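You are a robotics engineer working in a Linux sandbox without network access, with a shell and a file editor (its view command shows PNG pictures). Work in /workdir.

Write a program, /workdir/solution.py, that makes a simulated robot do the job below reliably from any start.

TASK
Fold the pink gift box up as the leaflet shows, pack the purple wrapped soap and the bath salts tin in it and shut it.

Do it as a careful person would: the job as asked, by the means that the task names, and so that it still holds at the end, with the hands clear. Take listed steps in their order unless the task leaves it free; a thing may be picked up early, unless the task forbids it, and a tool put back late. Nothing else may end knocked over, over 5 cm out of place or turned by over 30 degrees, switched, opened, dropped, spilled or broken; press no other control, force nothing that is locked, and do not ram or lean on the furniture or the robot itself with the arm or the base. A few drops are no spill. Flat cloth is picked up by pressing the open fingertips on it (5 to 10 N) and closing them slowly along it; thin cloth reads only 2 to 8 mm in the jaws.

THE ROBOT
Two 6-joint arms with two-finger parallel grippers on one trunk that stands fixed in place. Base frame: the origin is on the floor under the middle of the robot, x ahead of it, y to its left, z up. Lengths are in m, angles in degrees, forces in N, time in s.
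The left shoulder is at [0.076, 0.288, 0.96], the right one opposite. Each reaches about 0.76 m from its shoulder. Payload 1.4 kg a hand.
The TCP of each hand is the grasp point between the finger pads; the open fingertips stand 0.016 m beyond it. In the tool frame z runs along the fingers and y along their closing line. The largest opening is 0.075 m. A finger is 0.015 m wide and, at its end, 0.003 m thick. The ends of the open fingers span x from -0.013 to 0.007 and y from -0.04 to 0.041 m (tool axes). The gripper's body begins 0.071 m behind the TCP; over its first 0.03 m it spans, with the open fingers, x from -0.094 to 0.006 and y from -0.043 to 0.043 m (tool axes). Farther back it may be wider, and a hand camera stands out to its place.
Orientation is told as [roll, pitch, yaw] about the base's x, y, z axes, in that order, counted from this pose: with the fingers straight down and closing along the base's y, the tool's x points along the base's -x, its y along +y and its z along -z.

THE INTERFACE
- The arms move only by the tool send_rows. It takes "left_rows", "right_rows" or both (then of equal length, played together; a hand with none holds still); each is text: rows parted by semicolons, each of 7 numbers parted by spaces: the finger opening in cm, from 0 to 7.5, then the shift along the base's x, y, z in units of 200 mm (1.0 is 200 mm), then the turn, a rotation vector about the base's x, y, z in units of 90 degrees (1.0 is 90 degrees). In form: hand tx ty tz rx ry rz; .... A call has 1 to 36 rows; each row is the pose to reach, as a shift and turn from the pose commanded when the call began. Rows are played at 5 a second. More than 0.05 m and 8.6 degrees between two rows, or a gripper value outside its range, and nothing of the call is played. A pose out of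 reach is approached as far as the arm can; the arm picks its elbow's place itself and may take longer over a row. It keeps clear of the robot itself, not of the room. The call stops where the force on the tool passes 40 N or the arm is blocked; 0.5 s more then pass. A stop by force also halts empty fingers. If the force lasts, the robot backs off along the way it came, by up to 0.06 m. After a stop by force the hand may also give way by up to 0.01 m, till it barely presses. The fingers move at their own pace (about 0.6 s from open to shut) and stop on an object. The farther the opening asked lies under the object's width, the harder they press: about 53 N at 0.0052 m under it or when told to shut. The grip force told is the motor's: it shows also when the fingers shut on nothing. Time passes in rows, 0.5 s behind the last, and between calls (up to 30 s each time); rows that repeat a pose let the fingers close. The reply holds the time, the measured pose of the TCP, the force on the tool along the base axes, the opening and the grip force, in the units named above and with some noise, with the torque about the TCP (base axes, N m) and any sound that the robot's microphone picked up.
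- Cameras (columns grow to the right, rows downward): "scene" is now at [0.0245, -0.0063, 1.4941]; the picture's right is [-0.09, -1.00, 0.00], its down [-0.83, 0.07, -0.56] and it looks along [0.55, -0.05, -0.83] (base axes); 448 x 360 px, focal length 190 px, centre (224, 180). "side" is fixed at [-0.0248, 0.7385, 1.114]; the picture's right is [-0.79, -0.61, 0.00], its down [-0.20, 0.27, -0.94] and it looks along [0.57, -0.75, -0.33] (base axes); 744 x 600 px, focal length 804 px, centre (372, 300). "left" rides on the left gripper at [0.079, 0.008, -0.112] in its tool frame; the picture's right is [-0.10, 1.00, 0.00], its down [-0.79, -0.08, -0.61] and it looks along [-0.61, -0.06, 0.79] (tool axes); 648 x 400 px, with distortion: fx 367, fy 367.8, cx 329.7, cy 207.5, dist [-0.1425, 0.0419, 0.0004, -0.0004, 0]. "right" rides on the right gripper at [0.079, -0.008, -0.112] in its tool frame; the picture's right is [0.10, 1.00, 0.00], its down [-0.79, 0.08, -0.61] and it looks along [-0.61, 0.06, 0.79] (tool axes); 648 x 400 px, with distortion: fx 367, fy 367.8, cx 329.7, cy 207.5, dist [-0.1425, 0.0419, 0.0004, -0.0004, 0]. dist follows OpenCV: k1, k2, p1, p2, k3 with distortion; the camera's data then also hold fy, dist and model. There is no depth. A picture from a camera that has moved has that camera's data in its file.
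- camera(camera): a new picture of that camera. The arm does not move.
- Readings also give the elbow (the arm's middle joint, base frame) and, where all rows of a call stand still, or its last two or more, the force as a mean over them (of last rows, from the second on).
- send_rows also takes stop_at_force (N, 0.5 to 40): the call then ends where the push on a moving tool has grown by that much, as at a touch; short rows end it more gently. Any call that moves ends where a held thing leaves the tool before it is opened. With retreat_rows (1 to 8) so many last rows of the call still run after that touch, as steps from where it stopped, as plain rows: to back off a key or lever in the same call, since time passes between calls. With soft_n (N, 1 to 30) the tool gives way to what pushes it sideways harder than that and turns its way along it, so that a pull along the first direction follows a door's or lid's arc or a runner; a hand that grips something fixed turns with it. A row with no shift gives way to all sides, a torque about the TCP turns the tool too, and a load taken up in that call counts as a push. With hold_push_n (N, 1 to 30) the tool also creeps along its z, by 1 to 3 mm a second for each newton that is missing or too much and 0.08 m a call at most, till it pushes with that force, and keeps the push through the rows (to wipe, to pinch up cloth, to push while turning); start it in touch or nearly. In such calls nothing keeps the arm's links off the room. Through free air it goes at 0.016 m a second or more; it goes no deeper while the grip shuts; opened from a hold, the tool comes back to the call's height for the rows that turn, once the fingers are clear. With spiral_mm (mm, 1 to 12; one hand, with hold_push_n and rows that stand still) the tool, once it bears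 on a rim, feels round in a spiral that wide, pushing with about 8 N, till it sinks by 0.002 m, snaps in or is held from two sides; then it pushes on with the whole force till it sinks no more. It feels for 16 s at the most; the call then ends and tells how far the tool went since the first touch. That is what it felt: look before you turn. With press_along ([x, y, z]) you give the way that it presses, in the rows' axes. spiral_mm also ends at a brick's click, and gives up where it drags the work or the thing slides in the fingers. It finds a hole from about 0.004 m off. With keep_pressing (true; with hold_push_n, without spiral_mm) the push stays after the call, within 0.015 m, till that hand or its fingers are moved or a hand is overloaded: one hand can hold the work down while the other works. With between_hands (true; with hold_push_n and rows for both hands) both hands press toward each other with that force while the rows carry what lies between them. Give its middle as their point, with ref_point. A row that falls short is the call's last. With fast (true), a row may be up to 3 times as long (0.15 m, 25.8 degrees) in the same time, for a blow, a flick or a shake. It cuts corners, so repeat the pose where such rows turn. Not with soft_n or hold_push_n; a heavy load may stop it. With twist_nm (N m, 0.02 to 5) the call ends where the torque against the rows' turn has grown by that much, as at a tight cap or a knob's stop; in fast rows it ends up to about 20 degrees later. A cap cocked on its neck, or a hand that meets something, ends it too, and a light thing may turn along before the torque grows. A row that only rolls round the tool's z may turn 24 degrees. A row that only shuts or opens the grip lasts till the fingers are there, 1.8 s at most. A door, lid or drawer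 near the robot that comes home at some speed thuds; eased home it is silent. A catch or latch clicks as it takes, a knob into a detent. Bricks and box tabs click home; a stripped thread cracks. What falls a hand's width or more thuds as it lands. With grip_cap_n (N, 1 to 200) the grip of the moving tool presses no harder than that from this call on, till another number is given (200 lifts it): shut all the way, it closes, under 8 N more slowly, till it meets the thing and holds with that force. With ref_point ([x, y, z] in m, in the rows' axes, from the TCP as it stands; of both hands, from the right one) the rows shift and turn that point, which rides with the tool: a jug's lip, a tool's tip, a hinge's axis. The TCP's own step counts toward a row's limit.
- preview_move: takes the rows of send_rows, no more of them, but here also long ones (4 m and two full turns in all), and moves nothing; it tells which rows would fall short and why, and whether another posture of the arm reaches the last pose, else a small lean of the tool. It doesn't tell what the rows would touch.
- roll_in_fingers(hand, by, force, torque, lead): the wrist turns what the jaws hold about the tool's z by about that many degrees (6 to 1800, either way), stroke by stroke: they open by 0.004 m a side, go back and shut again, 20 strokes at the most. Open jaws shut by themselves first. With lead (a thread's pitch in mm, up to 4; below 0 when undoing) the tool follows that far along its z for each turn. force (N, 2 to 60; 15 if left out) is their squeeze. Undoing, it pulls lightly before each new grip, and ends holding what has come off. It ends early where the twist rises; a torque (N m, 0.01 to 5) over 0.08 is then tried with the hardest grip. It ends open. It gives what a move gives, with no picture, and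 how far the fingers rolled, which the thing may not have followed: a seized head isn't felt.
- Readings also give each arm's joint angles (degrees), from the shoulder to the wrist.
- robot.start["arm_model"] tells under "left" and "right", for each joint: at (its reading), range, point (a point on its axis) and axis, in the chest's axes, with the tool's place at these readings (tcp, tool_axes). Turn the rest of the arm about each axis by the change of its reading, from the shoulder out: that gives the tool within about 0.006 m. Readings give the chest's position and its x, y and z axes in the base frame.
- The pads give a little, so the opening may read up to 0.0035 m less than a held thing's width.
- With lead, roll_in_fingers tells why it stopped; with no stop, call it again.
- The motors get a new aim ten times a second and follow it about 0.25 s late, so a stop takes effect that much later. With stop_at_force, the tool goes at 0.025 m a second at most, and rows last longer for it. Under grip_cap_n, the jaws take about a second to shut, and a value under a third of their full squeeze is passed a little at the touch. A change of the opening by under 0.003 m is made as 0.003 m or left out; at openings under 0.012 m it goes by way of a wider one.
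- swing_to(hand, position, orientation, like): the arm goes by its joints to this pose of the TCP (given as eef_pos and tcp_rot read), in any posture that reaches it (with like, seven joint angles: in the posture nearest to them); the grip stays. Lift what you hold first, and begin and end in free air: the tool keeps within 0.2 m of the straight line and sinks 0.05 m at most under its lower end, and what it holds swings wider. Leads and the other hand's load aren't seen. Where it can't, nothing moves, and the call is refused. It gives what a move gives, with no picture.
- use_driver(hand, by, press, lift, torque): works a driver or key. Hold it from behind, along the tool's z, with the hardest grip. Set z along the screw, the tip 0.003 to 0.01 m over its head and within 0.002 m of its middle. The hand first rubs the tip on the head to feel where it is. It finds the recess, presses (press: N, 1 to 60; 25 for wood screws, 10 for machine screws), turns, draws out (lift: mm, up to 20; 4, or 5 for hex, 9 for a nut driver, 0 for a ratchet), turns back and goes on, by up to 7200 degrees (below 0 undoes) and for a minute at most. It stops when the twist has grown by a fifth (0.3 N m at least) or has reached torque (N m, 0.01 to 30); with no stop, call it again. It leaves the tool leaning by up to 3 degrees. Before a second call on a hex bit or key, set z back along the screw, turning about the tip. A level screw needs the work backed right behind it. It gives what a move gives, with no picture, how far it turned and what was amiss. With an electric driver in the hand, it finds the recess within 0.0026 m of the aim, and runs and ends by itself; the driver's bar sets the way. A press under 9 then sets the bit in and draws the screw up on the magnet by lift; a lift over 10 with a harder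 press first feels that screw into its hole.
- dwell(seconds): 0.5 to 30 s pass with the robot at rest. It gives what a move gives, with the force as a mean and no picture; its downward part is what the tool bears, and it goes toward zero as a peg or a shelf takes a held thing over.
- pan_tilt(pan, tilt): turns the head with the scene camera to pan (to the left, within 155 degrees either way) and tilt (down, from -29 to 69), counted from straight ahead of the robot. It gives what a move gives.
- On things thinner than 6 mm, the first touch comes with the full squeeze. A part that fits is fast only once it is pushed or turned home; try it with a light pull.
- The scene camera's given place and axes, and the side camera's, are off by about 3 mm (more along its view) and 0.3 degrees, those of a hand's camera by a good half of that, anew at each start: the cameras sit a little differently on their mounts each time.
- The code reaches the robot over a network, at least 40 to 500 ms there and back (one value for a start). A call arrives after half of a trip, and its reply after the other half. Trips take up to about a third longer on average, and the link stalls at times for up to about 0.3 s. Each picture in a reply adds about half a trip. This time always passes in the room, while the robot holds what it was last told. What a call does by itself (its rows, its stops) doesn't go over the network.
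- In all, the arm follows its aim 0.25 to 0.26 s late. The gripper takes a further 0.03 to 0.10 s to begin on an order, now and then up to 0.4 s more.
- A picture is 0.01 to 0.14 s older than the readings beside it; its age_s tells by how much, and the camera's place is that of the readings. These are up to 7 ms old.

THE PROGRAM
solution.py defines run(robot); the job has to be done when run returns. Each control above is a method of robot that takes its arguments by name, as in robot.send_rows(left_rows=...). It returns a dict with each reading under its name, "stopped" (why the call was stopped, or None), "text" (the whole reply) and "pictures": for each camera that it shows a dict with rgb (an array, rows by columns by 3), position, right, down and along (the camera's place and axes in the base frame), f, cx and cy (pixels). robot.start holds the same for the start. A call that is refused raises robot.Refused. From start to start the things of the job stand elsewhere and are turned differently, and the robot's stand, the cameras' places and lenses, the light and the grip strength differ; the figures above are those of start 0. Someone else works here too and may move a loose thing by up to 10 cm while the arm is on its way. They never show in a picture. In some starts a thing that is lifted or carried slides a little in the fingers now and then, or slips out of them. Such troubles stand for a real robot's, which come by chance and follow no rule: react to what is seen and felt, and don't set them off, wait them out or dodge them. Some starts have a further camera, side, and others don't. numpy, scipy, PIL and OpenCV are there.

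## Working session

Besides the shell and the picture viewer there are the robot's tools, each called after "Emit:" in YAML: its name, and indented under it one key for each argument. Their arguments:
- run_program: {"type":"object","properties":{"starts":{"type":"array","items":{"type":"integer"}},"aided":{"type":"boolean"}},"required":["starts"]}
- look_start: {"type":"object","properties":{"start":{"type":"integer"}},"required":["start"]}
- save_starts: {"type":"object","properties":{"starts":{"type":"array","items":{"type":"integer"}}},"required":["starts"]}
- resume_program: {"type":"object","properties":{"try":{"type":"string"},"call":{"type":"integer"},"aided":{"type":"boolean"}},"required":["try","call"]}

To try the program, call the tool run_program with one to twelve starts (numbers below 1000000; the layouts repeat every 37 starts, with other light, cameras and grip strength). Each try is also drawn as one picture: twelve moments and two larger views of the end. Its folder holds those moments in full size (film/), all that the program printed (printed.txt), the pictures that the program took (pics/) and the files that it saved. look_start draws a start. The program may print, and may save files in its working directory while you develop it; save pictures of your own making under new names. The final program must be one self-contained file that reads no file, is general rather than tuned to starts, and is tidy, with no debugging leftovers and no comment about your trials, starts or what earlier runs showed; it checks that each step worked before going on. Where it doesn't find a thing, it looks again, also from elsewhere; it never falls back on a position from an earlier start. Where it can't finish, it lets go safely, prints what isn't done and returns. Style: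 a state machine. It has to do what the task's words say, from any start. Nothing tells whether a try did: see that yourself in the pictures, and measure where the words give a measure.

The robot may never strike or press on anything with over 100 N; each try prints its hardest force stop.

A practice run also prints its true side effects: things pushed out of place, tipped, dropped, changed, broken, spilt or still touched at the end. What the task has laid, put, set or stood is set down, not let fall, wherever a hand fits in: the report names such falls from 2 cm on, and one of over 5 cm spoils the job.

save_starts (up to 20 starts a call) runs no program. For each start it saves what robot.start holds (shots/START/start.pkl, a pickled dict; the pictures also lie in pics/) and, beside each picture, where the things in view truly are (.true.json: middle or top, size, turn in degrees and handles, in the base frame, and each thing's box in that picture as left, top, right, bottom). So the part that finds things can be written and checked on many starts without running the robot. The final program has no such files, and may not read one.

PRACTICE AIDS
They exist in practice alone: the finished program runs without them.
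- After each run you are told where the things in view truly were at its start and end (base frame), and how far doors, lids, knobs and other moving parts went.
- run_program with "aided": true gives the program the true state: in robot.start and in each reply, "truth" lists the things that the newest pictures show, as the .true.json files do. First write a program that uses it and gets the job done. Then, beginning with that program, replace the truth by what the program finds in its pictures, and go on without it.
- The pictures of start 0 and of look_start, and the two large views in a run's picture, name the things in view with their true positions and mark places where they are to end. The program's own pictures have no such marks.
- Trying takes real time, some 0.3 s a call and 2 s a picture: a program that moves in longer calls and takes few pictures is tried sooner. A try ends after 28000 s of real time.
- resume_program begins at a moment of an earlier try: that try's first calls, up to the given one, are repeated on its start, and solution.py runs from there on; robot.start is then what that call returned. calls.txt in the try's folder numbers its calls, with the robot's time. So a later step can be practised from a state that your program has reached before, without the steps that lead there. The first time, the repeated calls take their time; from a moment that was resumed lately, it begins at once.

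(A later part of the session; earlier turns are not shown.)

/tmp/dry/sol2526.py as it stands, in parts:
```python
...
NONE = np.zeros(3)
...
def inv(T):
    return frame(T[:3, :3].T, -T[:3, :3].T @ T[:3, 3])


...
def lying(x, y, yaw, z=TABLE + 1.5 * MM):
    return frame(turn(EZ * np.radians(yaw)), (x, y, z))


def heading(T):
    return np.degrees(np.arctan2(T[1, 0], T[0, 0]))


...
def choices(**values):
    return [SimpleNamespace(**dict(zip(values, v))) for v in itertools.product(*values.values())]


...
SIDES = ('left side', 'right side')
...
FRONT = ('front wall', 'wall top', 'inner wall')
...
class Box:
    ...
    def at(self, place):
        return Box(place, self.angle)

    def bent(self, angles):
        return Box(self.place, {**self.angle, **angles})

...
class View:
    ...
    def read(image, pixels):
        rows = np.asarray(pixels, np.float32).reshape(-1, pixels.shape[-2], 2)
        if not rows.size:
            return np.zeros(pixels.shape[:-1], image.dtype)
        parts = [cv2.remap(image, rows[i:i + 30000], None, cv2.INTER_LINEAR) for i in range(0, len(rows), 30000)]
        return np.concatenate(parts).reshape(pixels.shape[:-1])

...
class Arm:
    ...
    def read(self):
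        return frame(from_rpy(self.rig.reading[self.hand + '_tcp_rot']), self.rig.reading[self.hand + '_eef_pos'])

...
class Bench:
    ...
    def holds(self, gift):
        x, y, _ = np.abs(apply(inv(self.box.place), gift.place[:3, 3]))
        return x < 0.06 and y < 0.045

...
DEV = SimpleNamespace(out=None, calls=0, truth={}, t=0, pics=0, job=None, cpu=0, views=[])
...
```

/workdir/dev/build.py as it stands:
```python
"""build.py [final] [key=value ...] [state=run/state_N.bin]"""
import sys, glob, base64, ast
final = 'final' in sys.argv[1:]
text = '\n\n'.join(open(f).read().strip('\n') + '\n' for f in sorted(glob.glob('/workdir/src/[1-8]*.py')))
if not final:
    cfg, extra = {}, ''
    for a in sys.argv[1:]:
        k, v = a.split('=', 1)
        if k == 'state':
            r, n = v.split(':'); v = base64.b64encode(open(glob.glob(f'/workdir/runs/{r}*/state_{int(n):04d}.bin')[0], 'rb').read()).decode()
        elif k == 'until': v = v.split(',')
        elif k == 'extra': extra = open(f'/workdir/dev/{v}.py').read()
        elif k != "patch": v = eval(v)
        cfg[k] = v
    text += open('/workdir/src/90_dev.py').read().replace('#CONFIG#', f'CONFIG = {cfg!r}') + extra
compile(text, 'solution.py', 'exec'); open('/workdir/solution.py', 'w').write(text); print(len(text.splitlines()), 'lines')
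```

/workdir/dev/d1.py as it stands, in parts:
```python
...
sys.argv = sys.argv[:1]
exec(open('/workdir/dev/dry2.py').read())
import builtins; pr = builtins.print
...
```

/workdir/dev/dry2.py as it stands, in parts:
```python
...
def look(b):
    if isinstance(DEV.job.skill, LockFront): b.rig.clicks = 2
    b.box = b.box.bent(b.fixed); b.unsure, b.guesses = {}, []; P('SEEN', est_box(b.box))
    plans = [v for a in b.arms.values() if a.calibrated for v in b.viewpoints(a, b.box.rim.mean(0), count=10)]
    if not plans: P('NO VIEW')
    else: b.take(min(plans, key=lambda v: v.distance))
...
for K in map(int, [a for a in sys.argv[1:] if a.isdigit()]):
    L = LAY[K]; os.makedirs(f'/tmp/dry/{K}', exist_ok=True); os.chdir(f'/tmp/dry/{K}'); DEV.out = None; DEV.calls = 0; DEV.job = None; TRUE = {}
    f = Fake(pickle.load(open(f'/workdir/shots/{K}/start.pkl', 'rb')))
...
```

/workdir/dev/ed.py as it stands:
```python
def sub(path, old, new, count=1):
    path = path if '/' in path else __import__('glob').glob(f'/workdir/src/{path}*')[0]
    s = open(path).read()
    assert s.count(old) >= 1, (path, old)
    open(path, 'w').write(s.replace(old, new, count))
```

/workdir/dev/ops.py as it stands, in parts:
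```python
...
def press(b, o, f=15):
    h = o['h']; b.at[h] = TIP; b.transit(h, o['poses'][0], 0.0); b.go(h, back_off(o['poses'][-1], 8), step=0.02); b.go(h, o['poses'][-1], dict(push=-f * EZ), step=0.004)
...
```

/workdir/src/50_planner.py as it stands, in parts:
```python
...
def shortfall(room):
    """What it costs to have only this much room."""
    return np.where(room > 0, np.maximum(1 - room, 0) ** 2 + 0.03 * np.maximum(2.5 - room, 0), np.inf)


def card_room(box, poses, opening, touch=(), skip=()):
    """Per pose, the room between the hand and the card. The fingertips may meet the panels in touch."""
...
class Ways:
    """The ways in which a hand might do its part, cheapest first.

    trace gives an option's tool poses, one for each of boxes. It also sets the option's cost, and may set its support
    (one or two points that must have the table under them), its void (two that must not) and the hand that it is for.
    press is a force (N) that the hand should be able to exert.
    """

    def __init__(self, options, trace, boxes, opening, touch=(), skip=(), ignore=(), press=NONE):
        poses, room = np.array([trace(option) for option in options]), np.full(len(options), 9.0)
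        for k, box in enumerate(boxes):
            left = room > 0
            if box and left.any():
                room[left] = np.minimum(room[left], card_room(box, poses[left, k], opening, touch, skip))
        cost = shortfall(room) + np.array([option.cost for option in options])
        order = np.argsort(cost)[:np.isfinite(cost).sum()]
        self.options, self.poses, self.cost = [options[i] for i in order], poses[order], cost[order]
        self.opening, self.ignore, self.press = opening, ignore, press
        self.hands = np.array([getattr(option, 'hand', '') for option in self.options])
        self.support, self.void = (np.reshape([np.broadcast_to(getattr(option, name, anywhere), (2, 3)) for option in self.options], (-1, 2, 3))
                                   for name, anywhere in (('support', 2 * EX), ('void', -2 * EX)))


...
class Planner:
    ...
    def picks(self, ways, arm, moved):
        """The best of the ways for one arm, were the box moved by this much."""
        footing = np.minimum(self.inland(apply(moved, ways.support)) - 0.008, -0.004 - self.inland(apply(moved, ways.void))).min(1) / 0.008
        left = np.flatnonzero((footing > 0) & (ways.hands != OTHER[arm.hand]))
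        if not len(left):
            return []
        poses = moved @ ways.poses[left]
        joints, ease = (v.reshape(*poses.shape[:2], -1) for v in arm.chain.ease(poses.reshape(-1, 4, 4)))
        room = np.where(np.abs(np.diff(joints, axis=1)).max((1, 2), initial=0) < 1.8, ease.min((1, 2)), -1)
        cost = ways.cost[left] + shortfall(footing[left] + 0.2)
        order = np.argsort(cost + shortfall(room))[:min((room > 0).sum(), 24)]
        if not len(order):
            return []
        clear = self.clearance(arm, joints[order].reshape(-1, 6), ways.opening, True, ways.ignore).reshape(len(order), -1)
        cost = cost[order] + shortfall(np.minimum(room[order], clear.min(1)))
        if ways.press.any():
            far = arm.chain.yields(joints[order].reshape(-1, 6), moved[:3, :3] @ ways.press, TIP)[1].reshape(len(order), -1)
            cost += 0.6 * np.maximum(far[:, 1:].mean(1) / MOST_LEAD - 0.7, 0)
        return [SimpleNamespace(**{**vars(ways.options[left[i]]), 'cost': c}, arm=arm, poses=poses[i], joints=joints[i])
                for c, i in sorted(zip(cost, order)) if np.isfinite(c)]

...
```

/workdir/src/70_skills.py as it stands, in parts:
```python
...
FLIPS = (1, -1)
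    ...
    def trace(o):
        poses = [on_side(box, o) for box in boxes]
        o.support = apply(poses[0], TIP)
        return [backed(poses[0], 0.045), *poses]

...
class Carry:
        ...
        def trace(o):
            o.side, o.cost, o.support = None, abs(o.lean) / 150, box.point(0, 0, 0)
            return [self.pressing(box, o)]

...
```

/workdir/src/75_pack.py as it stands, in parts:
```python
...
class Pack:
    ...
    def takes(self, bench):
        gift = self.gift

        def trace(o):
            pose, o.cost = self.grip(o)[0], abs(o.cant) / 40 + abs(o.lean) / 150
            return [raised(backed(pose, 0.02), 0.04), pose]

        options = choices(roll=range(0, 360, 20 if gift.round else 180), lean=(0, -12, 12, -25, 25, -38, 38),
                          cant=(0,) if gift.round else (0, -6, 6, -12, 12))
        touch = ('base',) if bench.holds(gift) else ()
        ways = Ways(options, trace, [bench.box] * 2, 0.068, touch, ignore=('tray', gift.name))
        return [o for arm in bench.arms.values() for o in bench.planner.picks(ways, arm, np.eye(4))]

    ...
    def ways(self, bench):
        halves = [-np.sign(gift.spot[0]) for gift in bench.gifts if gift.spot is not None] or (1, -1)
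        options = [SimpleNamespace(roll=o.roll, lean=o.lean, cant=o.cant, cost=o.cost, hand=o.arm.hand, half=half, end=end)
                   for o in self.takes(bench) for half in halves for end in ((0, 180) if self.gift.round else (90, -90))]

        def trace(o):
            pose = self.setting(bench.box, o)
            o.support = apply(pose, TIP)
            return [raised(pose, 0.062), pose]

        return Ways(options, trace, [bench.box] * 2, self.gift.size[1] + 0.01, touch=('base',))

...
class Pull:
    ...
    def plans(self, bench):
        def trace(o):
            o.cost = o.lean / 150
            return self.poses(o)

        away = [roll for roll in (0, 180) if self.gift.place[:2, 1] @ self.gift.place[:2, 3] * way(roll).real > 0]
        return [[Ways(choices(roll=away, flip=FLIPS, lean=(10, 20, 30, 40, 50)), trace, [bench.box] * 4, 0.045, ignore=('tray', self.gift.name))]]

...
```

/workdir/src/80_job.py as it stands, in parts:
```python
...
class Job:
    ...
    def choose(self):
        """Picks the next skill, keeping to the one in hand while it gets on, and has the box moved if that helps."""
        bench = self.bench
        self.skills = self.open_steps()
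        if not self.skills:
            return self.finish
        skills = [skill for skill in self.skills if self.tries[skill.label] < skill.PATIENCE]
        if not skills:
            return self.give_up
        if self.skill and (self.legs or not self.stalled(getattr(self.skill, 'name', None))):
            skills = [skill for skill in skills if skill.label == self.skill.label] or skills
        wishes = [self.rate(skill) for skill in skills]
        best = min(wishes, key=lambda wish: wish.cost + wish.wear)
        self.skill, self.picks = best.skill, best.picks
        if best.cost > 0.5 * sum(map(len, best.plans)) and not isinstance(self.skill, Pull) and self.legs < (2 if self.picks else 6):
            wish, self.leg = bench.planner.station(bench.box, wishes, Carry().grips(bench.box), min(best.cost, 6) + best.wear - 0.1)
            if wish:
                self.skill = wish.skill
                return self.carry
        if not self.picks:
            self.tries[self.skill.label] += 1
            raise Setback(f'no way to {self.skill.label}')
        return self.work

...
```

```bash
cd /workdir; python3 - <<'E'
exec(open('dev/ed.py').read())
sub('50', '''    trace gives an option's tool poses, one for each of boxes. It also sets the option's cost, and may set its support
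    (one or two points that must have the table under them), its void (two that must not) and the hand that it is for.
    press is a force (N) that the hand should be able to exert.
    """

    def __init__(self, options, trace, boxes, opening, touch=(), skip=(), ignore=(), press=NONE):
        poses, room = np.array([trace(option) for option in options]), np.full(len(options), 9.0)
        for k, box in enumerate(boxes):
            left = room > 0
            if box and left.any():''', '''    trace gives an option's tool poses, one for each of boxes; with no boxes, these poses do not move with the box. It also
    sets the option's cost, and may set its support (one or two points that must have the table under them), its void (two
    that must not), its errand (poses elsewhere, which shun must keep clear of) and the hand that it is for.
    press is a force (N) that the hand should be able to exert.
    """

    def __init__(self, options, trace, boxes, opening, touch=(), skip=(), ignore=(), press=NONE, shun=None):
        poses, room = np.array([trace(option) for option in options]), np.full(len(options), 9.0)
        for k, box in enumerate(boxes):
            left = room > 0
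            if left.any():''')
sub('50', "self.opening, self.ignore, self.press = opening, ignore, press", "self.opening, self.ignore, self.press, self.shun, self.still = opening, ignore, press, shun, not boxes")
sub('50', "poses = moved @ ways.poses[left]", "poses = ways.poses[left] if ways.still else moved @ ways.poses[left]")
sub('50', "        if ways.press.any():\n", """        if ways.shun:
            errands = inv(moved) @ np.concatenate([ways.options[i].errand for i in left[order]])
            cost += shortfall(card_room(ways.shun, errands, ways.opening).reshape(len(order), -1).min(1))
        if ways.press.any():
""")
sub('75', """        touch = ('base',) if bench.holds(gift) else ()
        ways = Ways(options, trace, [bench.box] * 2, 0.068, touch, ignore=('tray', gift.name))
""", """        ways = Ways(options, trace, [], 0.068, ignore=('tray', gift.name))
""")
sub('75', "cost=o.cost, hand=o.arm.hand, half=half, end=end)", "cost=o.cost, hand=o.arm.hand, errand=o.poses, half=half, end=end)")
sub('75', "self.gift.size[1] + 0.01, touch=('base',))", "self.gift.size[1] + 0.01, touch=('base',), shun=bench.box)")
sub('75', """            o.cost = o.lean / 150
            return self.poses(o)
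""", """            o.cost, o.errand = o.lean / 150, self.poses(o)
            return o.errand
""")
sub('75', "return [[Ways(choices(roll=away, flip=FLIPS, lean=(10, 20, 30, 40, 50)), trace, [bench.box] * 4, 0.045, ignore=('tray', self.gift.name))]]",
"""options = choices(roll=away, flip=FLIPS, lean=(10, 20, 30, 40, 50))
        return [[Ways(options, trace, [], 0.045, ignore=('tray', self.gift.name), shun=bench.box)]]""")
sub('80', " and not isinstance(self.skill, Pull)", "")
# noisy dry runs
sub('dev/dry2.py', "    b.box = b.box.bent(b.fixed); b.unsure", """    if 'noisy' in sys.argv and DEV.calls > 3:
        p, old = b.box.place, getattr(DEV, 'old', b.box.place); flat = max(b.box.angle[s] for s in SIDES) < 60
        xy = p[:2, 3] + (old[:2, 3] - p[:2, 3]) * RNG.uniform(0, 0.4) * flat + RNG.normal(0, 0.003, 2)
        b.box = b.box.at(lying(*xy, heading(p) + RNG.normal(0, 1.5)))
        b.box = b.box.bent({n: b.box.angle[n] + RNG.normal(-2, 3) for n in b.unsure if n not in FRONT and b.box.angle[n] > 5 and not isinstance(DEV.job.skill, Shut)})
    DEV.old = b.box.place
    b.box = b.box.bent(b.fixed); b.unsure""")
sub('dev/dry2.py', "DEV.job = None; TRUE = {}", "DEV.job = None; TRUE = {}; RNG = np.random.default_rng(K + int(os.environ.get('SEED', 0)))")
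E
grep -n "boxes\|None" src/70_skills.py | head -20; export OMP_NUM_THREADS=1 OPENBLAS_NUM_THREADS=1; (timeout 500 python3 dev/dry2.py noisy 20) 2>&1 | tail -8 & (timeout 500 python3 dev/dry2.py 3 2>&1 | tail -5); wait
```

```text
49:def side_ways(options, boxes):
52:        poses = [on_side(box, o) for box in boxes]
56:    return Ways(options, trace, [boxes[0], *boxes], 0.026, touch=SIDES)
95:            o.side, o.cost, o.support = None, abs(o.lean) / 150, box.point(0, 0, 0)
265:    def on_ear(self, box, o, angle=None):
266:        angle = box.angle[self.name] if angle is None else angle
20 edge 0.41 yaw 143 [447 t1620 c98 carries 12 works 32 ['The box is folded, packed and shut.'] 
3 edge 0.25 yaw -148 [383 t1414 c100 carries 10 works 27 ['The box is folded, packed and shut.'] 
```

```bash
cd /workdir; python3 dev/build.py moves=2; df -h /workdir | tail -1
```

```text
2463 lines
/dev/vda        252G  3.2G   78G   4% /
```

Emit:
run_program:
  starts: [22,15,28,8,3,13,21,26]
  aided: true

```text
start 22: the program ran to its end; ended at 2310 s after 671 calls; force stops 0; side effects: none; picture: runs/096_start22/film.png
truly, at the start (base frame, m): pink gift box middle [0.475, 0.044, 0.721], turned 29.0 degrees; purple wrapped soap middle [0.495, -0.287, 0.734], turned -71.0 degrees; pink gift box inside top [0.474, 0.045, 0.723], turned 29.0 degrees; bath salts tin middle [0.412, -0.31, 0.734], turned -75.0 degrees; pink gift box lid flap middle [0.339, 0.285, 0.721], turned to 0.0 degrees (shut 90.0, open 0.0); pink gift box right lid wing middle [0.465, 0.259, 0.721], turned to 0.0 degrees (shut 90.0, open 0.0); pink gift box lid middle [0.382, 0.209, 0.721], turned to 0.0 degrees (shut 90.0, open 0.0); pink gift box left lid wing middle [0.297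, 0.165, 0.721], turned to 0.0 degrees (shut 90.0, open 0.0); pink gift box right back ear middle [0.521, 0.181, 0.721], turned to 0.0 degrees (shut 90.0, open 0.0); pink gift box back wall middle [0.427, 0.129, 0.721], turned to -0.0 degrees (shut 90.0, open 0.0); black soap tray middle [0.454, -0.299, 0.724], turned -75.0 degrees; pink gift box left back ear middle [0.334, 0.076, 0.721], turned to 0.0 degrees (shut 90.0, open 0.0); pink gift box right side middle [0.568, 0.096, 0.721], turned to -0.0 degrees (shut 90.0, open 0.0)
truly, at the end (base frame, m): pink gift box middle [0.393, 0.051, 0.721], turned 19.0 degrees; purple wrapped soap middle [0.364, 0.043, 0.733], turned -71.0 degrees; pink gift box inside top [0.392, 0.052, 0.723], turned 19.0 degrees; bath salts tin middle [0.432, 0.065, 0.733], turned -77.0 degrees; black soap tray middle [0.454, -0.299, 0.724], turned -75.0 degrees; pink gift box back wall middle [0.369, 0.118, 0.747], turned to 90.0 degrees (shut 90.0, open 0.0); pink gift box right back ear middle [0.421, 0.131, 0.747], turned to 92.6 degrees (shut 90.0, open 0.0); pink gift box left back ear middle [0.32, 0.098, 0.747], turned to 89.6 degrees (shut 90.0, open 0.0); pink gift box lid middle [0.391, 0.055, 0.772], turned to 90.5 degrees (shut 90.0, open 0.0); pink gift box right lid wing middle [0.466, 0.078, 0.753], turned to 87.9 degrees (shut 90.0, open 0.0); pink gift box right side middle [0.47, 0.078, 0.747], turned to 89.3 degrees (shut 90.0, open 0.0); pink gift box left lid wing middle [0.322, 0.028, 0.753], turned to 97.8 degrees (shut 90.0, open 0.0); pink gift box left side middle [0.316, 0.024, 0.747], turned to 89.2 degrees (shut 90.0, open 0.0); pink gift box left front ear middle [0.366, -0.031, 0.747], turned to 89.6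 degrees (shut 90.0, open 0.0)
truly, parts that move: pink gift box lid flap turns from 90 (shut) to 0 (open) degrees: 0 at the start, 0 to 106.2 on the way, 89.7 at the end; pink gift box right lid wing turns from 90 (shut) to 0 (open) degrees: 0 at the start, 0 to 155.3 on the way, 87.9 at the end; pink gift box lid turns from 90 (shut) to 0 (open) degrees: 0 at the start, -0.4 to 90.5 on the way, 90.5 at the end; pink gift box left lid wing turns from 90 (shut) to 0 (open) degrees: 0 at the start, 0 to 164.7 on the way, 97.8 at the end; pink gift box right back ear turns from 90 (shut) to 0 (open) degrees: 0 at the start, 0 to 155.5 on the way, 92.6 at the end; pink gift box back wall turns from 90 (shut) to 0 (open) degrees: -0 at the start, -0.8 to 90.5 on the way, 90 at the end; pink gift box left back ear turns from 90 (shut) to 0 (open) degrees: 0 at the start, -0.1 to 155.9 on the way, 89.6 at the end; pink gift box right side turns from 90 (shut) to 0 (open) degrees: -0 at the start, -0 to 131.7 on the way, 89.3 at the end
Setback: stopped in row 3 (left hand): the arm was blocked
Setback: stopped in row 4 (right hand): the held thing left the tool
The box is folded, packed and shut.

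start 15: the program ran to its end; ended at 1369 s after 398 calls; force stops 0; side effects: none; picture: runs/096_start15/film.png
truly, at the start (base frame, m): pink gift box middle [0.486, 0.102, 0.721], turned 145.0 degrees; purple wrapped soap middle [0.555, -0.261, 0.734], turned -93.0 degrees; pink gift box inside top [0.485, 0.101, 0.723], turned 145.0 degrees; bath salts tin middle [0.47, -0.25, 0.734], turned -97.0 degrees; pink gift box lid flap middle [0.325, -0.123, 0.721], turned to 0.0 degrees (shut 90.0, open 0.0); pink gift box left lid wing middle [0.452, -0.11, 0.721], turned to 0.0 degrees (shut 90.0, open 0.0); pink gift box lid middle [0.376, -0.052, 0.721], turned to -0.0 degrees (shut 90.0, open 0.0); black soap tray middle [0.513, -0.256, 0.724], turned -97.0 degrees; pink gift box right lid wing middle [0.296, 0.001, 0.721], turned to 0.0 degrees (shut 90.0, open 0.0); pink gift box right front ear middle [0.455, 0.244, 0.721], turned to -0.0 degrees (shut 90.0, open 0.0); pink gift box left back ear middle [0.517, -0.039, 0.721], turned to 0.0 degrees (shut 90.0, open 0.0); pink gift box back wall middle [0.429, 0.023, 0.721], turned to -0.0 degrees (shut 90.0, open 0.0); pink gift box right side middle [0.398, 0.164, 0.721], turned to -0.0 degrees (shut 90.0, open 0.0); pink gift box right back ear middle [0.342, 0.085, 0.721], turned to 0.0 degrees (shut 90.0, open 0.0); pink gift box inner wall middle [0.575, 0.228, 0.721], turned to -0.0 degrees (shut 90.0, open 0.0); pink gift box wall top middle [0.559, 0.205, 0.721], turned to -0.0 degrees (shut 90.0, open 0.0)
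truly, at the end (base frame, m): pink gift box middle [0.401, 0.119, 0.722], turned -13.0 degrees; purple wrapped soap middle [0.555, -0.261, 0.734], turned -93.0 degrees; pink gift box inside top [0.402, 0.12, 0.723], turned -13.0 degrees; bath salts tin middle [0.47, -0.25, 0.734], turned -97.0 degrees; pink gift box left lid wing middle [0.35, 0.328, 0.722], turned to 0.3 degrees (shut 90.0, open 0.0); pink gift box lid flap middle [0.463, 0.389, 0.722], turned to 0.0 degrees (shut 90.0, open 0.0); pink gift box lid middle [0.443, 0.303, 0.721], turned to 0.0 degrees (shut 90.0, open 0.0); pink gift box left back ear middle [0.365, 0.198, 0.747], turned to 88.1 degrees (shut 90.0, open 0.0); pink gift box back wall middle [0.423, 0.214, 0.722], turned to -0.0 degrees (shut 90.0, open 0.0); pink gift box left side middle [0.322, 0.137, 0.747], turned to 89.9 degrees (shut 90.0, open 0.0); black soap tray middle [0.513, -0.256, 0.724], turned -97.0 degrees; pink gift box right lid wing middle [0.538, 0.285, 0.722], turned to 1.4 degrees (shut 90.0, open 0.0); pink gift box right back ear middle [0.469, 0.175, 0.747], turned to 87.4 degrees (shut 90.0, open 0.0); pink gift box left front ear middle [0.335, 0.064, 0.747], turned to 89.6 degrees (shut 90.0, open 0.0); pink gift box wall top middle [0.386, 0.052, 0.773], turned to 82.7 degrees (shut 90.0, open 0.0); pink gift box right side middle [0.481, 0.101, 0.747], turned to 89.1 degrees (shut 90.0, open 0.0)
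truly, parts that move: pink gift box lid flap turns from 90 (shut) to 0 (open) degrees: 0 at the start, 0 to 0 on the way, 0 at the end; pink gift box left lid wing turns from 90 (shut) to 0 (open) degrees: 0 at the start, 0 to 0.3 on the way, 0.3 at the end; pink gift box lid turns from 90 (shut) to 0 (open) degrees: -0 at the start, -0.1 to 1 on the way, 0 at the end; pink gift box right lid wing turns from 90 (shut) to 0 (open) degrees: 0 at the start, 0 to 1.5 on the way, 1.4 at the end; pink gift box right front ear turns from 90 (shut) to 0 (open) degrees: -0 at the start, -0.1 to 111.6 on the way, 89.6 at the end; pink gift box left back ear turns from 90 (shut) to 0 (open) degrees: 0 at the start, 0 to 155.6 on the way, 88.1 at the end; pink gift box back wall turns from 90 (shut) to 0 (open) degrees: -0 at the start, -0.9 to 9.6 on the way, -0 at the end; pink gift box right side turns from 90 (shut) to 0 (open) degrees: -0 at the start, -0 to 134.1 on the way, 89.1 at the end
Setback: the box is not as it was
Setback: no way to fold the back wall up
Setback: no way to fold the back wall up
Setback: no way to fold the back wall up
Setback: no way to fold the back wall up
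Not done: fold the back wall up and all that follows.

start 28: the program ran to its end; ended at 2032 s after 652 calls; force stops 1, the hardest at 40 N; side effects: none; picture: runs/096_start28/film.png
truly, at the start (base frame, m): pink gift box middle [0.495, 0.133, 0.721], turned 169.0 degrees; purple wrapped soap middle [0.606, -0.244, 0.734], turned -78.0 degrees; pink gift box inside top [0.495, 0.132, 0.723], turned 169.0 degrees; bath salts tin middle [0.521, -0.256, 0.734], turned -82.0 degrees; pink gift box right front ear middle [0.409, 0.249, 0.721], turned to -0.0 degrees (shut 90.0, open 0.0); pink gift box inner wall middle [0.525, 0.285, 0.721], turned to -0.0 degrees (shut 90.0, open 0.0); pink gift box wall top middle [0.519, 0.257, 0.721], turned to -0.0 degrees (shut 90.0, open 0.0); pink gift box front wall middle [0.514, 0.229, 0.721], turned to -0.0 degrees (shut 90.0, open 0.0); pink gift box right side middle [0.39, 0.154, 0.721], turned to -0.0 degrees (shut 90.0, open 0.0); pink gift box left front ear middle [0.619, 0.209, 0.721], turned to -0.0 degrees (shut 90.0, open 0.0); black soap tray middle [0.564, -0.25, 0.724], turned -82.0 degrees; pink gift box lid flap middle [0.443, -0.138, 0.721], turned to 0.0 degrees (shut 90.0, open 0.0)
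truly, at the end (base frame, m): pink gift box middle [0.487, -0.062, 0.721], turned 12.0 degrees; purple wrapped soap middle [0.46, -0.061, 0.733], turned 103.0 degrees; pink gift box inside top [0.486, -0.06, 0.723], turned 12.0 degrees; bath salts tin middle [0.52, -0.048, 0.733], turned -29.0 degrees; pink gift box left front ear middle [0.45, -0.14, 0.747], turned to 89.6 degrees (shut 90.0, open 0.0); black soap tray middle [0.568, -0.248, 0.724], turned -82.0 degrees; pink gift box wall top middle [0.501, -0.129, 0.773], turned to 89.0 degrees (shut 90.0, open 0.0); pink gift box front wall middle [0.502, -0.132, 0.747], turned to 89.4 degrees (shut 90.0, open 0.0); pink gift box inner wall middle [0.5, -0.125, 0.747], turned to 90.2 degrees (shut 90.0, open 0.0); pink gift box left side middle [0.407, -0.079, 0.747], turned to 89.7 degrees (shut 90.0, open 0.0); pink gift box lid flap middle [0.499, -0.121, 0.746], turned to 85.4 degrees (shut 90.0, open 0.0); pink gift box left lid wing middle [0.41, -0.074, 0.751], turned to 88.9 degrees (shut 90.0, open 0.0); pink gift box right front ear middle [0.552, -0.118, 0.747], turned to 89.6 degrees (shut 90.0, open 0.0); pink gift box lid middle [0.485, -0.055, 0.77], turned to 94.4 degrees (shut 90.0, open 0.0)
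truly, parts that move: pink gift box right front ear turns from 90 (shut) to 0 (open) degrees: -0 at the start, -2.6 to 110.6 on the way, 89.6 at the end; pink gift box inner wall turns from 90 (shut) to 0 (open) degrees: -0 at the start, -0 to 108.7 on the way, 90.2 at the end; pink gift box wall top turns from 90 (shut) to 0 (open) degrees: -0 at the start, -0 to 97.3 on the way, 89 at the end; pink gift box front wall turns from 90 (shut) to 0 (open) degrees: -0 at the start, -0 to 90.5 on the way, 89.4 at the end; pink gift box right side turns from 90 (shut) to 0 (open) degrees: -0 at the start, -0 to 135.7 on the way, 89.4 at the end; pink gift box left front ear turns from 90 (shut) to 0 (open) degrees: -0 at the start, -0.1 to 114.4 on the way, 89.6 at the end; pink gift box lid flap turns from 90 (shut) to 0 (open) degrees: 0 at the start, 0 to 109.6 on the way, 85.4 at the end; pink gift box right back ear turns from 90 (shut) to 0 (open) degrees: 0 at the start, -2.5 to 155.3 on the way, 90.6 at the end
Setback: the box is not as it was
Setback: the box is not as it was
Setback: stopped in row 4 (right hand): the force on the tool passed its limit at 40 N (the readings are from after the stop)
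Setback: the box is not as it was
The box is folded, packed and shut.

start 8: the program ran to its end; ended at 1898 s after 572 calls; force stops 1, the hardest at 40 N; side effects: wj goods tray was pushed out of place; picture: runs/096_start8/film.png
truly, at the start (base frame, m): pink gift box middle [0.332, 0.26, 0.721], turned 175.0 degrees; purple wrapped soap middle [0.441, -0.163, 0.734], turned -92.0 degrees; pink gift box inside top [0.331, 0.258, 0.723], turned 175.0 degrees; bath salts tin middle [0.356, -0.153, 0.734], turned -96.0 degrees; pink gift box lid flap middle [0.306, -0.016, 0.721], turned to 0.0 degrees (shut 90.0, open 0.0); pink gift box front wall middle [0.341, 0.357, 0.721], turned to -0.0 degrees (shut 90.0, open 0.0); pink gift box wall top middle [0.343, 0.385, 0.721], turned to -0.0 degrees (shut 90.0, open 0.0); pink gift box lid middle [0.314, 0.071, 0.721], turned to 0.0 degrees (shut 90.0, open 0.0); pink gift box inner wall middle [0.346, 0.414, 0.721], turned to -0.0 degrees (shut 90.0, open 0.0); pink gift box right lid wing middle [0.218, 0.077, 0.721], turned to 0.0 degrees (shut 90.0, open 0.0); pink gift box right side middle [0.225, 0.27, 0.721], turned to -0.0 degrees (shut 90.0, open 0.0); pink gift box right front ear middle [0.234, 0.367, 0.721], turned to -0.0 degrees (shut 90.0, open 0.0); pink gift box left side middle [0.438, 0.25, 0.721], turned to -0.0 degrees (shut 90.0, open 0.0); pink gift box left front ear middle [0.447, 0.347, 0.721], turned to -0.0 degrees (shut 90.0, open 0.0); pink gift box back wall middle [0.323, 0.163, 0.721], turned to -0.0 degrees (shut 90.0, open 0.0); pink gift box left lid wing middle [0.41, 0.059, 0.721], turned to 0.0 degrees (shut 90.0, open 0.0)
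truly, at the end (base frame, m): pink gift box middle [0.328, -0.265, 0.721], turned -14.0 degrees; purple wrapped soap middle [0.661, -0.332, 0.734], turned -158.0 degrees; pink gift box inside top [0.329, -0.264, 0.723], turned -14.0 degrees; bath salts tin middle [0.595, -0.219, 0.734], turned -173.0 degrees; pink gift box inner wall middle [0.307, -0.353, 0.767], turned to 95.5 degrees (shut 90.0, open 0.0); pink gift box wall top middle [0.302, -0.375, 0.757], turned to 28.7 degrees (shut 90.0, open 0.0); pink gift box right front ear middle [0.378, -0.342, 0.757], turned to 100.5 degrees (shut 90.0, open 0.0); pink gift box front wall middle [0.307, -0.354, 0.738], turned to 39.0 degrees (shut 90.0, open 0.0); pink gift box left front ear middle [0.253, -0.313, 0.755], turned to 99.6 degrees (shut 90.0, open 0.0); pink gift box right side middle [0.418, -0.287, 0.745], turned to 64.4 degrees (shut 90.0, open 0.0); pink gift box left side middle [0.241, -0.245, 0.746], turned to 71.9 degrees (shut 90.0, open 0.0); pink gift box right back ear middle [0.409, -0.214, 0.757], turned to 87.6 degrees (shut 90.0, open 0.0); pink gift box left back ear middle [0.284, -0.184, 0.755], turned to 88.1 degrees (shut 90.0, open 0.0); pink gift box back wall middle [0.351, -0.171, 0.727], turned to 11.7 degrees (shut 90.0, open 0.0); gift box leaflet middle [0.602, 0.261, 0.853], turned -114.0 degrees; pink gift box lid middle [0.372, -0.084, 0.746], turned to 0.9 degrees (shut 90.0, open 0.0)
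truly, parts that move: pink gift box lid flap turns from 90 (shut) to 0 (open) degrees: 0 at the start, 0 to 0.1 on the way, 0.1 at the end; pink gift box front wall turns from 90 (shut) to 0 (open) degrees: -0 at the start, -1.1 to 105.2 on the way, 39 at the end; pink gift box wall top turns from 90 (shut) to 0 (open) degrees: -0 at the start, -0.1 to 92.5 on the way, 28.7 at the end; pink gift box lid turns from 90 (shut) to 0 (open) degrees: 0 at the start, -1.2 to 13.3 on the way, 0.9 at the end; pink gift box inner wall turns from 90 (shut) to 0 (open) degrees: -0 at the start, -0 to 155.1 on the way, 95.5 at the end; pink gift box right lid wing turns from 90 (shut) to 0 (open) degrees: 0 at the start, 0 to 3.8 on the way, 1.4 at the end; pink gift box right side turns from 90 (shut) to 0 (open) degrees: -0 at the start, -0 to 132 on the way, 64.4 at the end; pink gift box right front ear turns from 90 (shut) to 0 (open) degrees: -0 at the start, -0 to 172 on the way, 100.5 at the end
Setback: stopped in row 8 (left hand): the force on the tool passed its limit at 40 N (the readings are from after the stop)
Setback: the box is lost
Setback: the table, the leaflet or the box is not to be seen
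Setback: the table, the leaflet or the box is not to be seen
Setback: the box is lost
Setback: the table, the leaflet or the box is not to be seen
Setback: the table, the leaflet or the box is not to be seen
Setback: the box is lost
Setback: stopped in row 24 (right hand): the arm was blocked
Not done: roll the front wall in and all that follows.

start 3: the program ran to its end; ended at 3306 s after 969 calls; force stops 0; side effects: none; picture: runs/096_start3/film.png
truly, at the start (base frame, m): pink gift box middle [0.397, 0.243, 0.721], turned -148.0 degrees; purple wrapped soap middle [0.502, -0.154, 0.734], turned -99.0 degrees; pink gift box inside top [0.397, 0.241, 0.723], turned -148.0 degrees; bath salts tin middle [0.418, -0.134, 0.734], turned -103.0 degrees; pink gift box right side middle [0.306, 0.186, 0.721], turned to -0.0 degrees (shut 90.0, open 0.0); pink gift box right front ear middle [0.254, 0.268, 0.721], turned to -0.0 degrees (shut 90.0, open 0.0); pink gift box right back ear middle [0.357, 0.104, 0.721], turned to 0.0 degrees (shut 90.0, open 0.0); pink gift box front wall middle [0.345, 0.325, 0.721], turned to -0.0 degrees (shut 90.0, open 0.0); pink gift box back wall middle [0.448, 0.16, 0.721], turned to -0.0 degrees (shut 90.0, open 0.0); pink gift box wall top middle [0.33, 0.35, 0.721], turned to -0.0 degrees (shut 90.0, open 0.0); pink gift box inner wall middle [0.315, 0.374, 0.721], turned to 0.0 degrees (shut 90.0, open 0.0); pink gift box right lid wing middle [0.417, 0.028, 0.721], turned to 0.0 degrees (shut 90.0, open 0.0); pink gift box lid middle [0.497, 0.082, 0.721], turned to 0.0 degrees (shut 90.0, open 0.0); pink gift box left side middle [0.487, 0.299, 0.721], turned to -0.0 degrees (shut 90.0, open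 0.0); pink gift box left front ear middle [0.436, 0.382, 0.721], turned to -0.0 degrees (shut 90.0, open 0.0); pink gift box left back ear middle [0.539, 0.217, 0.721], turned to 0.0 degrees (shut 90.0, open 0.0)
truly, at the end (base frame, m): pink gift box middle [0.415, 0.083, 0.721], turned 28.0 degrees; purple wrapped soap middle [0.386, 0.074, 0.733], turned -62.0 degrees; pink gift box inside top [0.414, 0.084, 0.723], turned 28.0 degrees; bath salts tin middle [0.441, 0.102, 0.733], turned -34.0 degrees; pink gift box right back ear middle [0.429, 0.168, 0.747], turned to 90.3 degrees (shut 90.0, open 0.0); pink gift box back wall middle [0.38, 0.146, 0.747], turned to 88.3 degrees (shut 90.0, open 0.0); pink gift box left back ear middle [0.335, 0.118, 0.747], turned to 89.5 degrees (shut 90.0, open 0.0); black soap tray middle [0.46, -0.144, 0.724], turned -103.0 degrees; pink gift box lid middle [0.412, 0.088, 0.771], turned to 92.8 degrees (shut 90.0, open 0.0); pink gift box right lid wing middle [0.478, 0.121, 0.752], turned to 97.9 degrees (shut 90.0, open 0.0); pink gift box right side middle [0.487, 0.122, 0.747], turned to 89.4 degrees (shut 90.0, open 0.0); pink gift box left lid wing middle [0.346, 0.05, 0.752], turned to 92.1 degrees (shut 90.0, open 0.0); pink gift box left side middle [0.343, 0.044, 0.747], turned to 89.4 degrees (shut 90.0, open 0.0)
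truly, parts that move: pink gift box right side turns from 90 (shut) to 0 (open) degrees: -0 at the start, -0 to 133.3 on the way, 89.4 at the end; pink gift box right front ear turns from 90 (shut) to 0 (open) degrees: -0 at the start, -0 to 111 on the way, 89.6 at the end; pink gift box right back ear turns from 90 (shut) to 0 (open) degrees: 0 at the start, 0 to 154.9 on the way, 90.3 at the end; pink gift box front wall turns from 90 (shut) to 0 (open) degrees: -0 at the start, -0 to 90.5 on the way, 89.5 at the end; pink gift box back wall turns from 90 (shut) to 0 (open) degrees: -0 at the start, -1.6 to 90.5 on the way, 88.3 at the end; pink gift box wall top turns from 90 (shut) to 0 (open) degrees: -0 at the start, -0 to 93.1 on the way, 80.8 at the end; pink gift box inner wall turns from 90 (shut) to 0 (open) degrees: 0 at the start, 0 to 106.9 on the way, 98.3 at the end; pink gift box right lid wing turns from 90 (shut) to 0 (open) degrees: 0 at the start, 0 to 164.4 on the way, 97.9 at the end
Setback: the box is lost
Setback: the box is lost
Setback: the box is lost
Setback: the box is lost
Setback: the box is lost
Setback: the box is lost
Setback: the box is lost
The box is folded, packed and shut.

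start 13: the program ran to its end; ended at 1236 s after 426 calls; force stops 1, the hardest at 40 N; side effects: none; picture: runs/096_start13/film.png
truly, at the start (base frame, m): pink gift box middle [0.429, 0.266, 0.721], turned -167.0 degrees; purple wrapped soap middle [0.51, -0.119, 0.734], turned -94.0 degrees; pink gift box inside top [0.429, 0.265, 0.723], turned -167.0 degrees; bath salts tin middle [0.424, -0.107, 0.734], turned -98.0 degrees; pink gift box right side middle [0.325, 0.242, 0.721], turned to -0.0 degrees (shut 90.0, open 0.0); pink gift box right back ear middle [0.346, 0.148, 0.721], turned to 0.0 degrees (shut 90.0, open 0.0); pink gift box back wall middle [0.451, 0.172, 0.721], turned to -0.0 degrees (shut 90.0, open 0.0); pink gift box right front ear middle [0.303, 0.338, 0.721], turned to -0.0 degrees (shut 90.0, open 0.0); pink gift box right lid wing middle [0.378, 0.057, 0.721], turned to 0.0 degrees (shut 90.0, open 0.0); pink gift box front wall middle [0.407, 0.361, 0.721], turned to -0.0 degrees (shut 90.0, open 0.0); pink gift box lid middle [0.471, 0.082, 0.721], turned to 0.0 degrees (shut 90.0, open 0.0); pink gift box wall top middle [0.401, 0.389, 0.721], turned to -0.0 degrees (shut 90.0, open 0.0); pink gift box left side middle [0.533, 0.29, 0.721], turned to -0.0 degrees (shut 90.0, open 0.0); pink gift box inner wall middle [0.395, 0.417, 0.721], turned to -0.0 degrees (shut 90.0, open 0.0); pink gift box left back ear middle [0.555, 0.196, 0.721], turned to 0.0 degrees (shut 90.0, open 0.0); pink gift box left front ear middle [0.512, 0.385, 0.721], turned to -0.0 degrees (shut 90.0, open 0.0)
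truly, at the end (base frame, m): pink gift box middle [0.429, 0.141, 0.721], turned 34.0 degrees; purple wrapped soap middle [0.51, -0.119, 0.734], turned -94.0 degrees; pink gift box inside top [0.428, 0.143, 0.723], turned 34.0 degrees; bath salts tin middle [0.424, -0.107, 0.734], turned -98.0 degrees; pink gift box lid flap middle [0.303, 0.326, 0.859], turned to 0.1 degrees (shut 90.0, open 0.0); pink gift box right lid wing middle [0.418, 0.329, 0.803], turned to 0.6 degrees (shut 90.0, open 0.0); pink gift box lid middle [0.34, 0.272, 0.8], turned to -0.1 degrees (shut 90.0, open 0.0); pink gift box left lid wing middle [0.259, 0.22, 0.803], turned to 0.3 degrees (shut 90.0, open 0.0); pink gift box back wall middle [0.378, 0.216, 0.739], turned to 42.2 degrees (shut 90.0, open 0.0); pink gift box right back ear middle [0.435, 0.228, 0.748], turned to 89.8 degrees (shut 90.0, open 0.0); pink gift box left back ear middle [0.347, 0.168, 0.747], turned to 89.8 degrees (shut 90.0, open 0.0); pink gift box right side middle [0.497, 0.188, 0.747], turned to 88.7 degrees (shut 90.0, open 0.0); pink gift box left side middle [0.362, 0.095, 0.747], turned to 89.1 degrees (shut 90.0, open 0.0); pink gift box wall top middle [0.468, 0.085, 0.773], turned to 77.1 degrees (shut 90.0, open 0.0); black soap tray middle [0.467, -0.113, 0.724], turned -98.0 degrees; pink gift box right front ear middle [0.512, 0.115, 0.748], turned to 89.6 degrees (shut 90.0, open 0.0)
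truly, parts that move: pink gift box right side turns from 90 (shut) to 0 (open) degrees: -0 at the start, -0 to 135.2 on the way, 88.7 at the end; pink gift box right back ear turns from 90 (shut) to 0 (open) degrees: 0 at the start, -1.8 to 155.4 on the way, 89.8 at the end; pink gift box back wall turns from 90 (shut) to 0 (open) degrees: -0 at the start, -0.9 to 90.2 on the way, 42.2 at the end; pink gift box right front ear turns from 90 (shut) to 0 (open) degrees: -0 at the start, -1.8 to 111.2 on the way, 89.6 at the end; pink gift box right lid wing turns from 90 (shut) to 0 (open) degrees: 0 at the start, 0 to 0.7 on the way, 0.6 at the end; pink gift box front wall turns from 90 (shut) to 0 (open) degrees: -0 at the start, -0.9 to 90.5 on the way, 89.6 at the end; pink gift box lid turns from 90 (shut) to 0 (open) degrees: 0 at the start, -0.4 to 1.6 on the way, -0.1 at the end; pink gift box wall top turns from 90 (shut) to 0 (open) degrees: -0 at the start, -0 to 92.8 on the way, 77.1 at the end
Setback: stopped in row 5 (left hand): the force on the tool passed its limit at 40 N (the readings are from after the stop)
Setback: the box is not as it was
Setback: the box is lost
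Setback: the table, the leaflet or the box is not to be seen
Setback: the table, the leaflet or the box is not to be seen
Setback: the table, the leaflet or the box is not to be seen
Setback: the table, the leaflet or the box is not to be seen
Setback: the table, the leaflet or the box is not to be seen
Setback: the table, the leaflet or the box is not to be seen
Setback: the table, the leaflet or the box is not to be seen
Not done: fold the left wing, fold the right wing and all that follows.

start 21: the program ran to its end; ended at 2236 s after 699 calls; force stops 0; side effects: wj goods tray was pushed out of place; picture: runs/096_start21/film.png
truly, at the start (base frame, m): pink gift box middle [0.448, 0.183, 0.721], turned 160.0 degrees; purple wrapped soap middle [0.436, -0.25, 0.734], turned -92.0 degrees; pink gift box inside top [0.448, 0.182, 0.723], turned 160.0 degrees; bath salts tin middle [0.351, -0.241, 0.734], turned -96.0 degrees; pink gift box right front ear middle [0.38, 0.311, 0.721], turned to -0.0 degrees (shut 90.0, open 0.0); pink gift box lid flap middle [0.355, -0.077, 0.721], turned to 0.0 degrees (shut 90.0, open 0.0); black soap tray middle [0.393, -0.245, 0.724], turned -96.0 degrees; pink gift box inner wall middle [0.5, 0.329, 0.721], turned to -0.0 degrees (shut 90.0, open 0.0); pink gift box wall top middle [0.491, 0.302, 0.721], turned to -0.0 degrees (shut 90.0, open 0.0); pink gift box lid middle [0.385, 0.005, 0.721], turned to 0.0 degrees (shut 90.0, open 0.0); pink gift box right lid wing middle [0.293, 0.035, 0.721], turned to 0.0 degrees (shut 90.0, open 0.0); pink gift box front wall middle [0.481, 0.275, 0.721], turned to -0.0 degrees (shut 90.0, open 0.0); pink gift box right side middle [0.347, 0.219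, 0.721], turned to -0.0 degrees (shut 90.0, open 0.0); pink gift box left lid wing middle [0.474, -0.03, 0.721], turned to 0.0 degrees (shut 90.0, open 0.0); pink gift box back wall middle [0.416, 0.092, 0.721], turned to -0.0 degrees (shut 90.0, open 0.0); pink gift box right back ear middle [0.315, 0.128, 0.721], turned to 0.0 degrees (shut 90.0, open 0.0)
truly, at the end (base frame, m): pink gift box middle [0.494, -0.202, 0.721], turned -8.0 degrees; purple wrapped soap middle [0.448, -0.213, 0.733], turned -101.0 degrees; pink gift box inside top [0.494, -0.201, 0.723], turned -8.0 degrees; bath salts tin middle [0.316, -0.309, 0.734], turned -109.0 degrees; black soap tray middle [0.356, -0.326, 0.724], turned -110.0 degrees; pink gift box left front ear middle [0.432, -0.262, 0.747], turned to 89.6 degrees (shut 90.0, open 0.0); pink gift box wall top middle [0.484, -0.27, 0.772], turned to 93.1 degrees (shut 90.0, open 0.0); pink gift box front wall middle [0.484, -0.273, 0.747], turned to 89.5 degrees (shut 90.0, open 0.0); pink gift box inner wall middle [0.485, -0.266, 0.747], turned to 86.1 degrees (shut 90.0, open 0.0); pink gift box left side middle [0.413, -0.191, 0.747], turned to 89.6 degrees (shut 90.0, open 0.0); pink gift box right front ear middle [0.536, -0.278, 0.747], turned to 89.6 degrees (shut 90.0, open 0.0); pink gift box left back ear middle [0.451, -0.127, 0.747], turned to 89.8 degrees (shut 90.0, open 0.0); pink gift box right side middle [0.575, -0.214, 0.747], turned to 89.7 degrees (shut 90.0, open 0.0); pink gift box right back ear middle [0.557, -0.143, 0.747], turned to 90.0 degrees (shut 90.0, open 0.0)
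truly, parts that move: pink gift box right front ear turns from 90 (shut) to 0 (open) degrees: -0 at the start, -0.1 to 114.2 on the way, 89.6 at the end; pink gift box lid flap turns from 90 (shut) to 0 (open) degrees: 0 at the start, 0 to 105.3 on the way, 57.7 at the end; pink gift box inner wall turns from 90 (shut) to 0 (open) degrees: -0 at the start, -0 to 110.3 on the way, 86.1 at the end; pink gift box wall top turns from 90 (shut) to 0 (open) degrees: -0 at the start, -0 to 97.4 on the way, 93.1 at the end; pink gift box lid turns from 90 (shut) to 0 (open) degrees: 0 at the start, -3.2 to 0.1 on the way, -0.4 at the end; pink gift box right lid wing turns from 90 (shut) to 0 (open) degrees: 0 at the start, 0 to 163.1 on the way, 97.5 at the end; pink gift box front wall turns from 90 (shut) to 0 (open) degrees: -0 at the start, -0.9 to 90.5 on the way, 89.5 at the end; pink gift box right side turns from 90 (shut) to 0 (open) degrees: -0 at the start, -0 to 128.8 on the way, 89.7 at the end
Setback: the purple wrapped soap does not go in
Setback: the purple wrapped soap does not go in
Setback: the box is lost
Setback: the box is not as it was
Setback: the box is lost
Setback: the box is lost
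Setback: the box is lost
Setback: the box is lost
Setback: the box is lost
Setback: the box is lost
Setback: the box is lost
Not done: fold the back wall up and all that follows.

start 26: the program ran to its end; ended at 1340 s after 465 calls; force stops 1, the hardest at 40 N; side effects: none; picture: runs/096_start26/film.png
truly, at the start (base frame, m): pink gift box middle [0.467, 0.191, 0.721], turned 148.0 degrees; purple wrapped soap middle [0.555, -0.274, 0.734], turned -106.0 degrees; pink gift box inside top [0.466, 0.19, 0.723], turned 148.0 degrees; bath salts tin middle [0.474, -0.245, 0.734], turned -110.0 degrees; pink gift box lid flap middle [0.32, -0.043, 0.721], turned to 0.0 degrees (shut 90.0, open 0.0); pink gift box lid middle [0.367, 0.031, 0.721], turned to -0.0 degrees (shut 90.0, open 0.0); pink gift box left lid wing middle [0.447, -0.023, 0.721], turned to 0.0 degrees (shut 90.0, open 0.0); pink gift box right lid wing middle [0.284, 0.079, 0.721], turned to 0.0 degrees (shut 90.0, open 0.0); pink gift box right back ear middle [0.325, 0.166, 0.721], turned to 0.0 degrees (shut 90.0, open 0.0); pink gift box back wall middle [0.416, 0.109, 0.721], turned to -0.0 degrees (shut 90.0, open 0.0); pink gift box right side middle [0.376, 0.248, 0.721], turned to -0.0 degrees (shut 90.0, open 0.0); pink gift box left back ear middle [0.507, 0.052, 0.721], turned to 0.0 degrees (shut 90.0, open 0.0); black soap tray middle [0.514, -0.26, 0.724], turned -110.0 degrees; pink gift box right front ear middle [0.428, 0.33, 0.721], turned to -0.0 degrees (shut 90.0, open 0.0); pink gift box front wall middle [0.519, 0.274, 0.721], turned to -0.0 degrees (shut 90.0, open 0.0); pink gift box left side middle [0.558, 0.134, 0.721], turned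 to -0.0 degrees (shut 90.0, open 0.0)
truly, at the end (base frame, m): pink gift box middle [0.498, 0.223, 0.722], turned 25.0 degrees; purple wrapped soap middle [0.555, -0.274, 0.734], turned -106.0 degrees; pink gift box inside top [0.497, 0.225, 0.723], turned 25.0 degrees; bath salts tin middle [0.474, -0.245, 0.734], turned -110.0 degrees; pink gift box left lid wing middle [0.33, 0.358, 0.722], turned to 0.0 degrees (shut 90.0, open 0.0); pink gift box lid flap middle [0.382, 0.475, 0.722], turned to 0.3 degrees (shut 90.0, open 0.0); pink gift box lid middle [0.418, 0.395, 0.721], turned to 0.0 degrees (shut 90.0, open 0.0); pink gift box left back ear middle [0.42, 0.264, 0.747], turned to 88.3 degrees (shut 90.0, open 0.0); pink gift box back wall middle [0.457, 0.312, 0.722], turned to -0.0 degrees (shut 90.0, open 0.0); pink gift box right lid wing middle [0.504, 0.438, 0.722], turned to 0.7 degrees (shut 90.0, open 0.0); pink gift box right back ear middle [0.517, 0.309, 0.748], turned to 87.1 degrees (shut 90.0, open 0.0); pink gift box left side middle [0.423, 0.189, 0.747], turned to 89.2 degrees (shut 90.0, open 0.0); black soap tray middle [0.514, -0.26, 0.724], turned -110.0 degrees; pink gift box right side middle [0.572, 0.258, 0.747], turned to 89.0 degrees (shut 90.0, open 0.0); pink gift box wall top middle [0.526, 0.161, 0.773], turned to 84.4 degrees (shut 90.0, open 0.0); pink gift box left front ear middle [0.479, 0.139, 0.747], turned to 89.6 degrees (shut 90.0, open 0.0)
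truly, parts that move: pink gift box lid flap turns from 90 (shut) to 0 (open) degrees: 0 at the start, 0 to 0.3 on the way, 0.3 at the end; pink gift box lid turns from 90 (shut) to 0 (open) degrees: -0 at the start, -0.4 to 1 on the way, 0 at the end; pink gift box left lid wing turns from 90 (shut) to 0 (open) degrees: 0 at the start, 0 to 0.1 on the way, 0 at the end; pink gift box right lid wing turns from 90 (shut) to 0 (open) degrees: 0 at the start, 0 to 0.7 on the way, 0.7 at the end; pink gift box right back ear turns from 90 (shut) to 0 (open) degrees: 0 at the start, -0.5 to 155.6 on the way, 87.1 at the end; pink gift box back wall turns from 90 (shut) to 0 (open) degrees: -0 at the start, -0.8 to 9.2 on the way, -0 at the end; pink gift box right side turns from 90 (shut) to 0 (open) degrees: -0 at the start, -0 to 134.1 on the way, 89 at the end; pink gift box left back ear turns from 90 (shut) to 0 (open) degrees: 0 at the start, -0.1 to 156.2 on the way, 88.3 at the end
Setback: stopped in row 7 (left hand): the force on the tool passed its limit at 40 N (the readings are from after the stop)
Setback: no way to fold the back wall up
Setback: no way to fold the back wall up
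Setback: no way to fold the back wall up
Setback: no way to fold the back wall up
Not done: fold the back wall up and all that follows.
```

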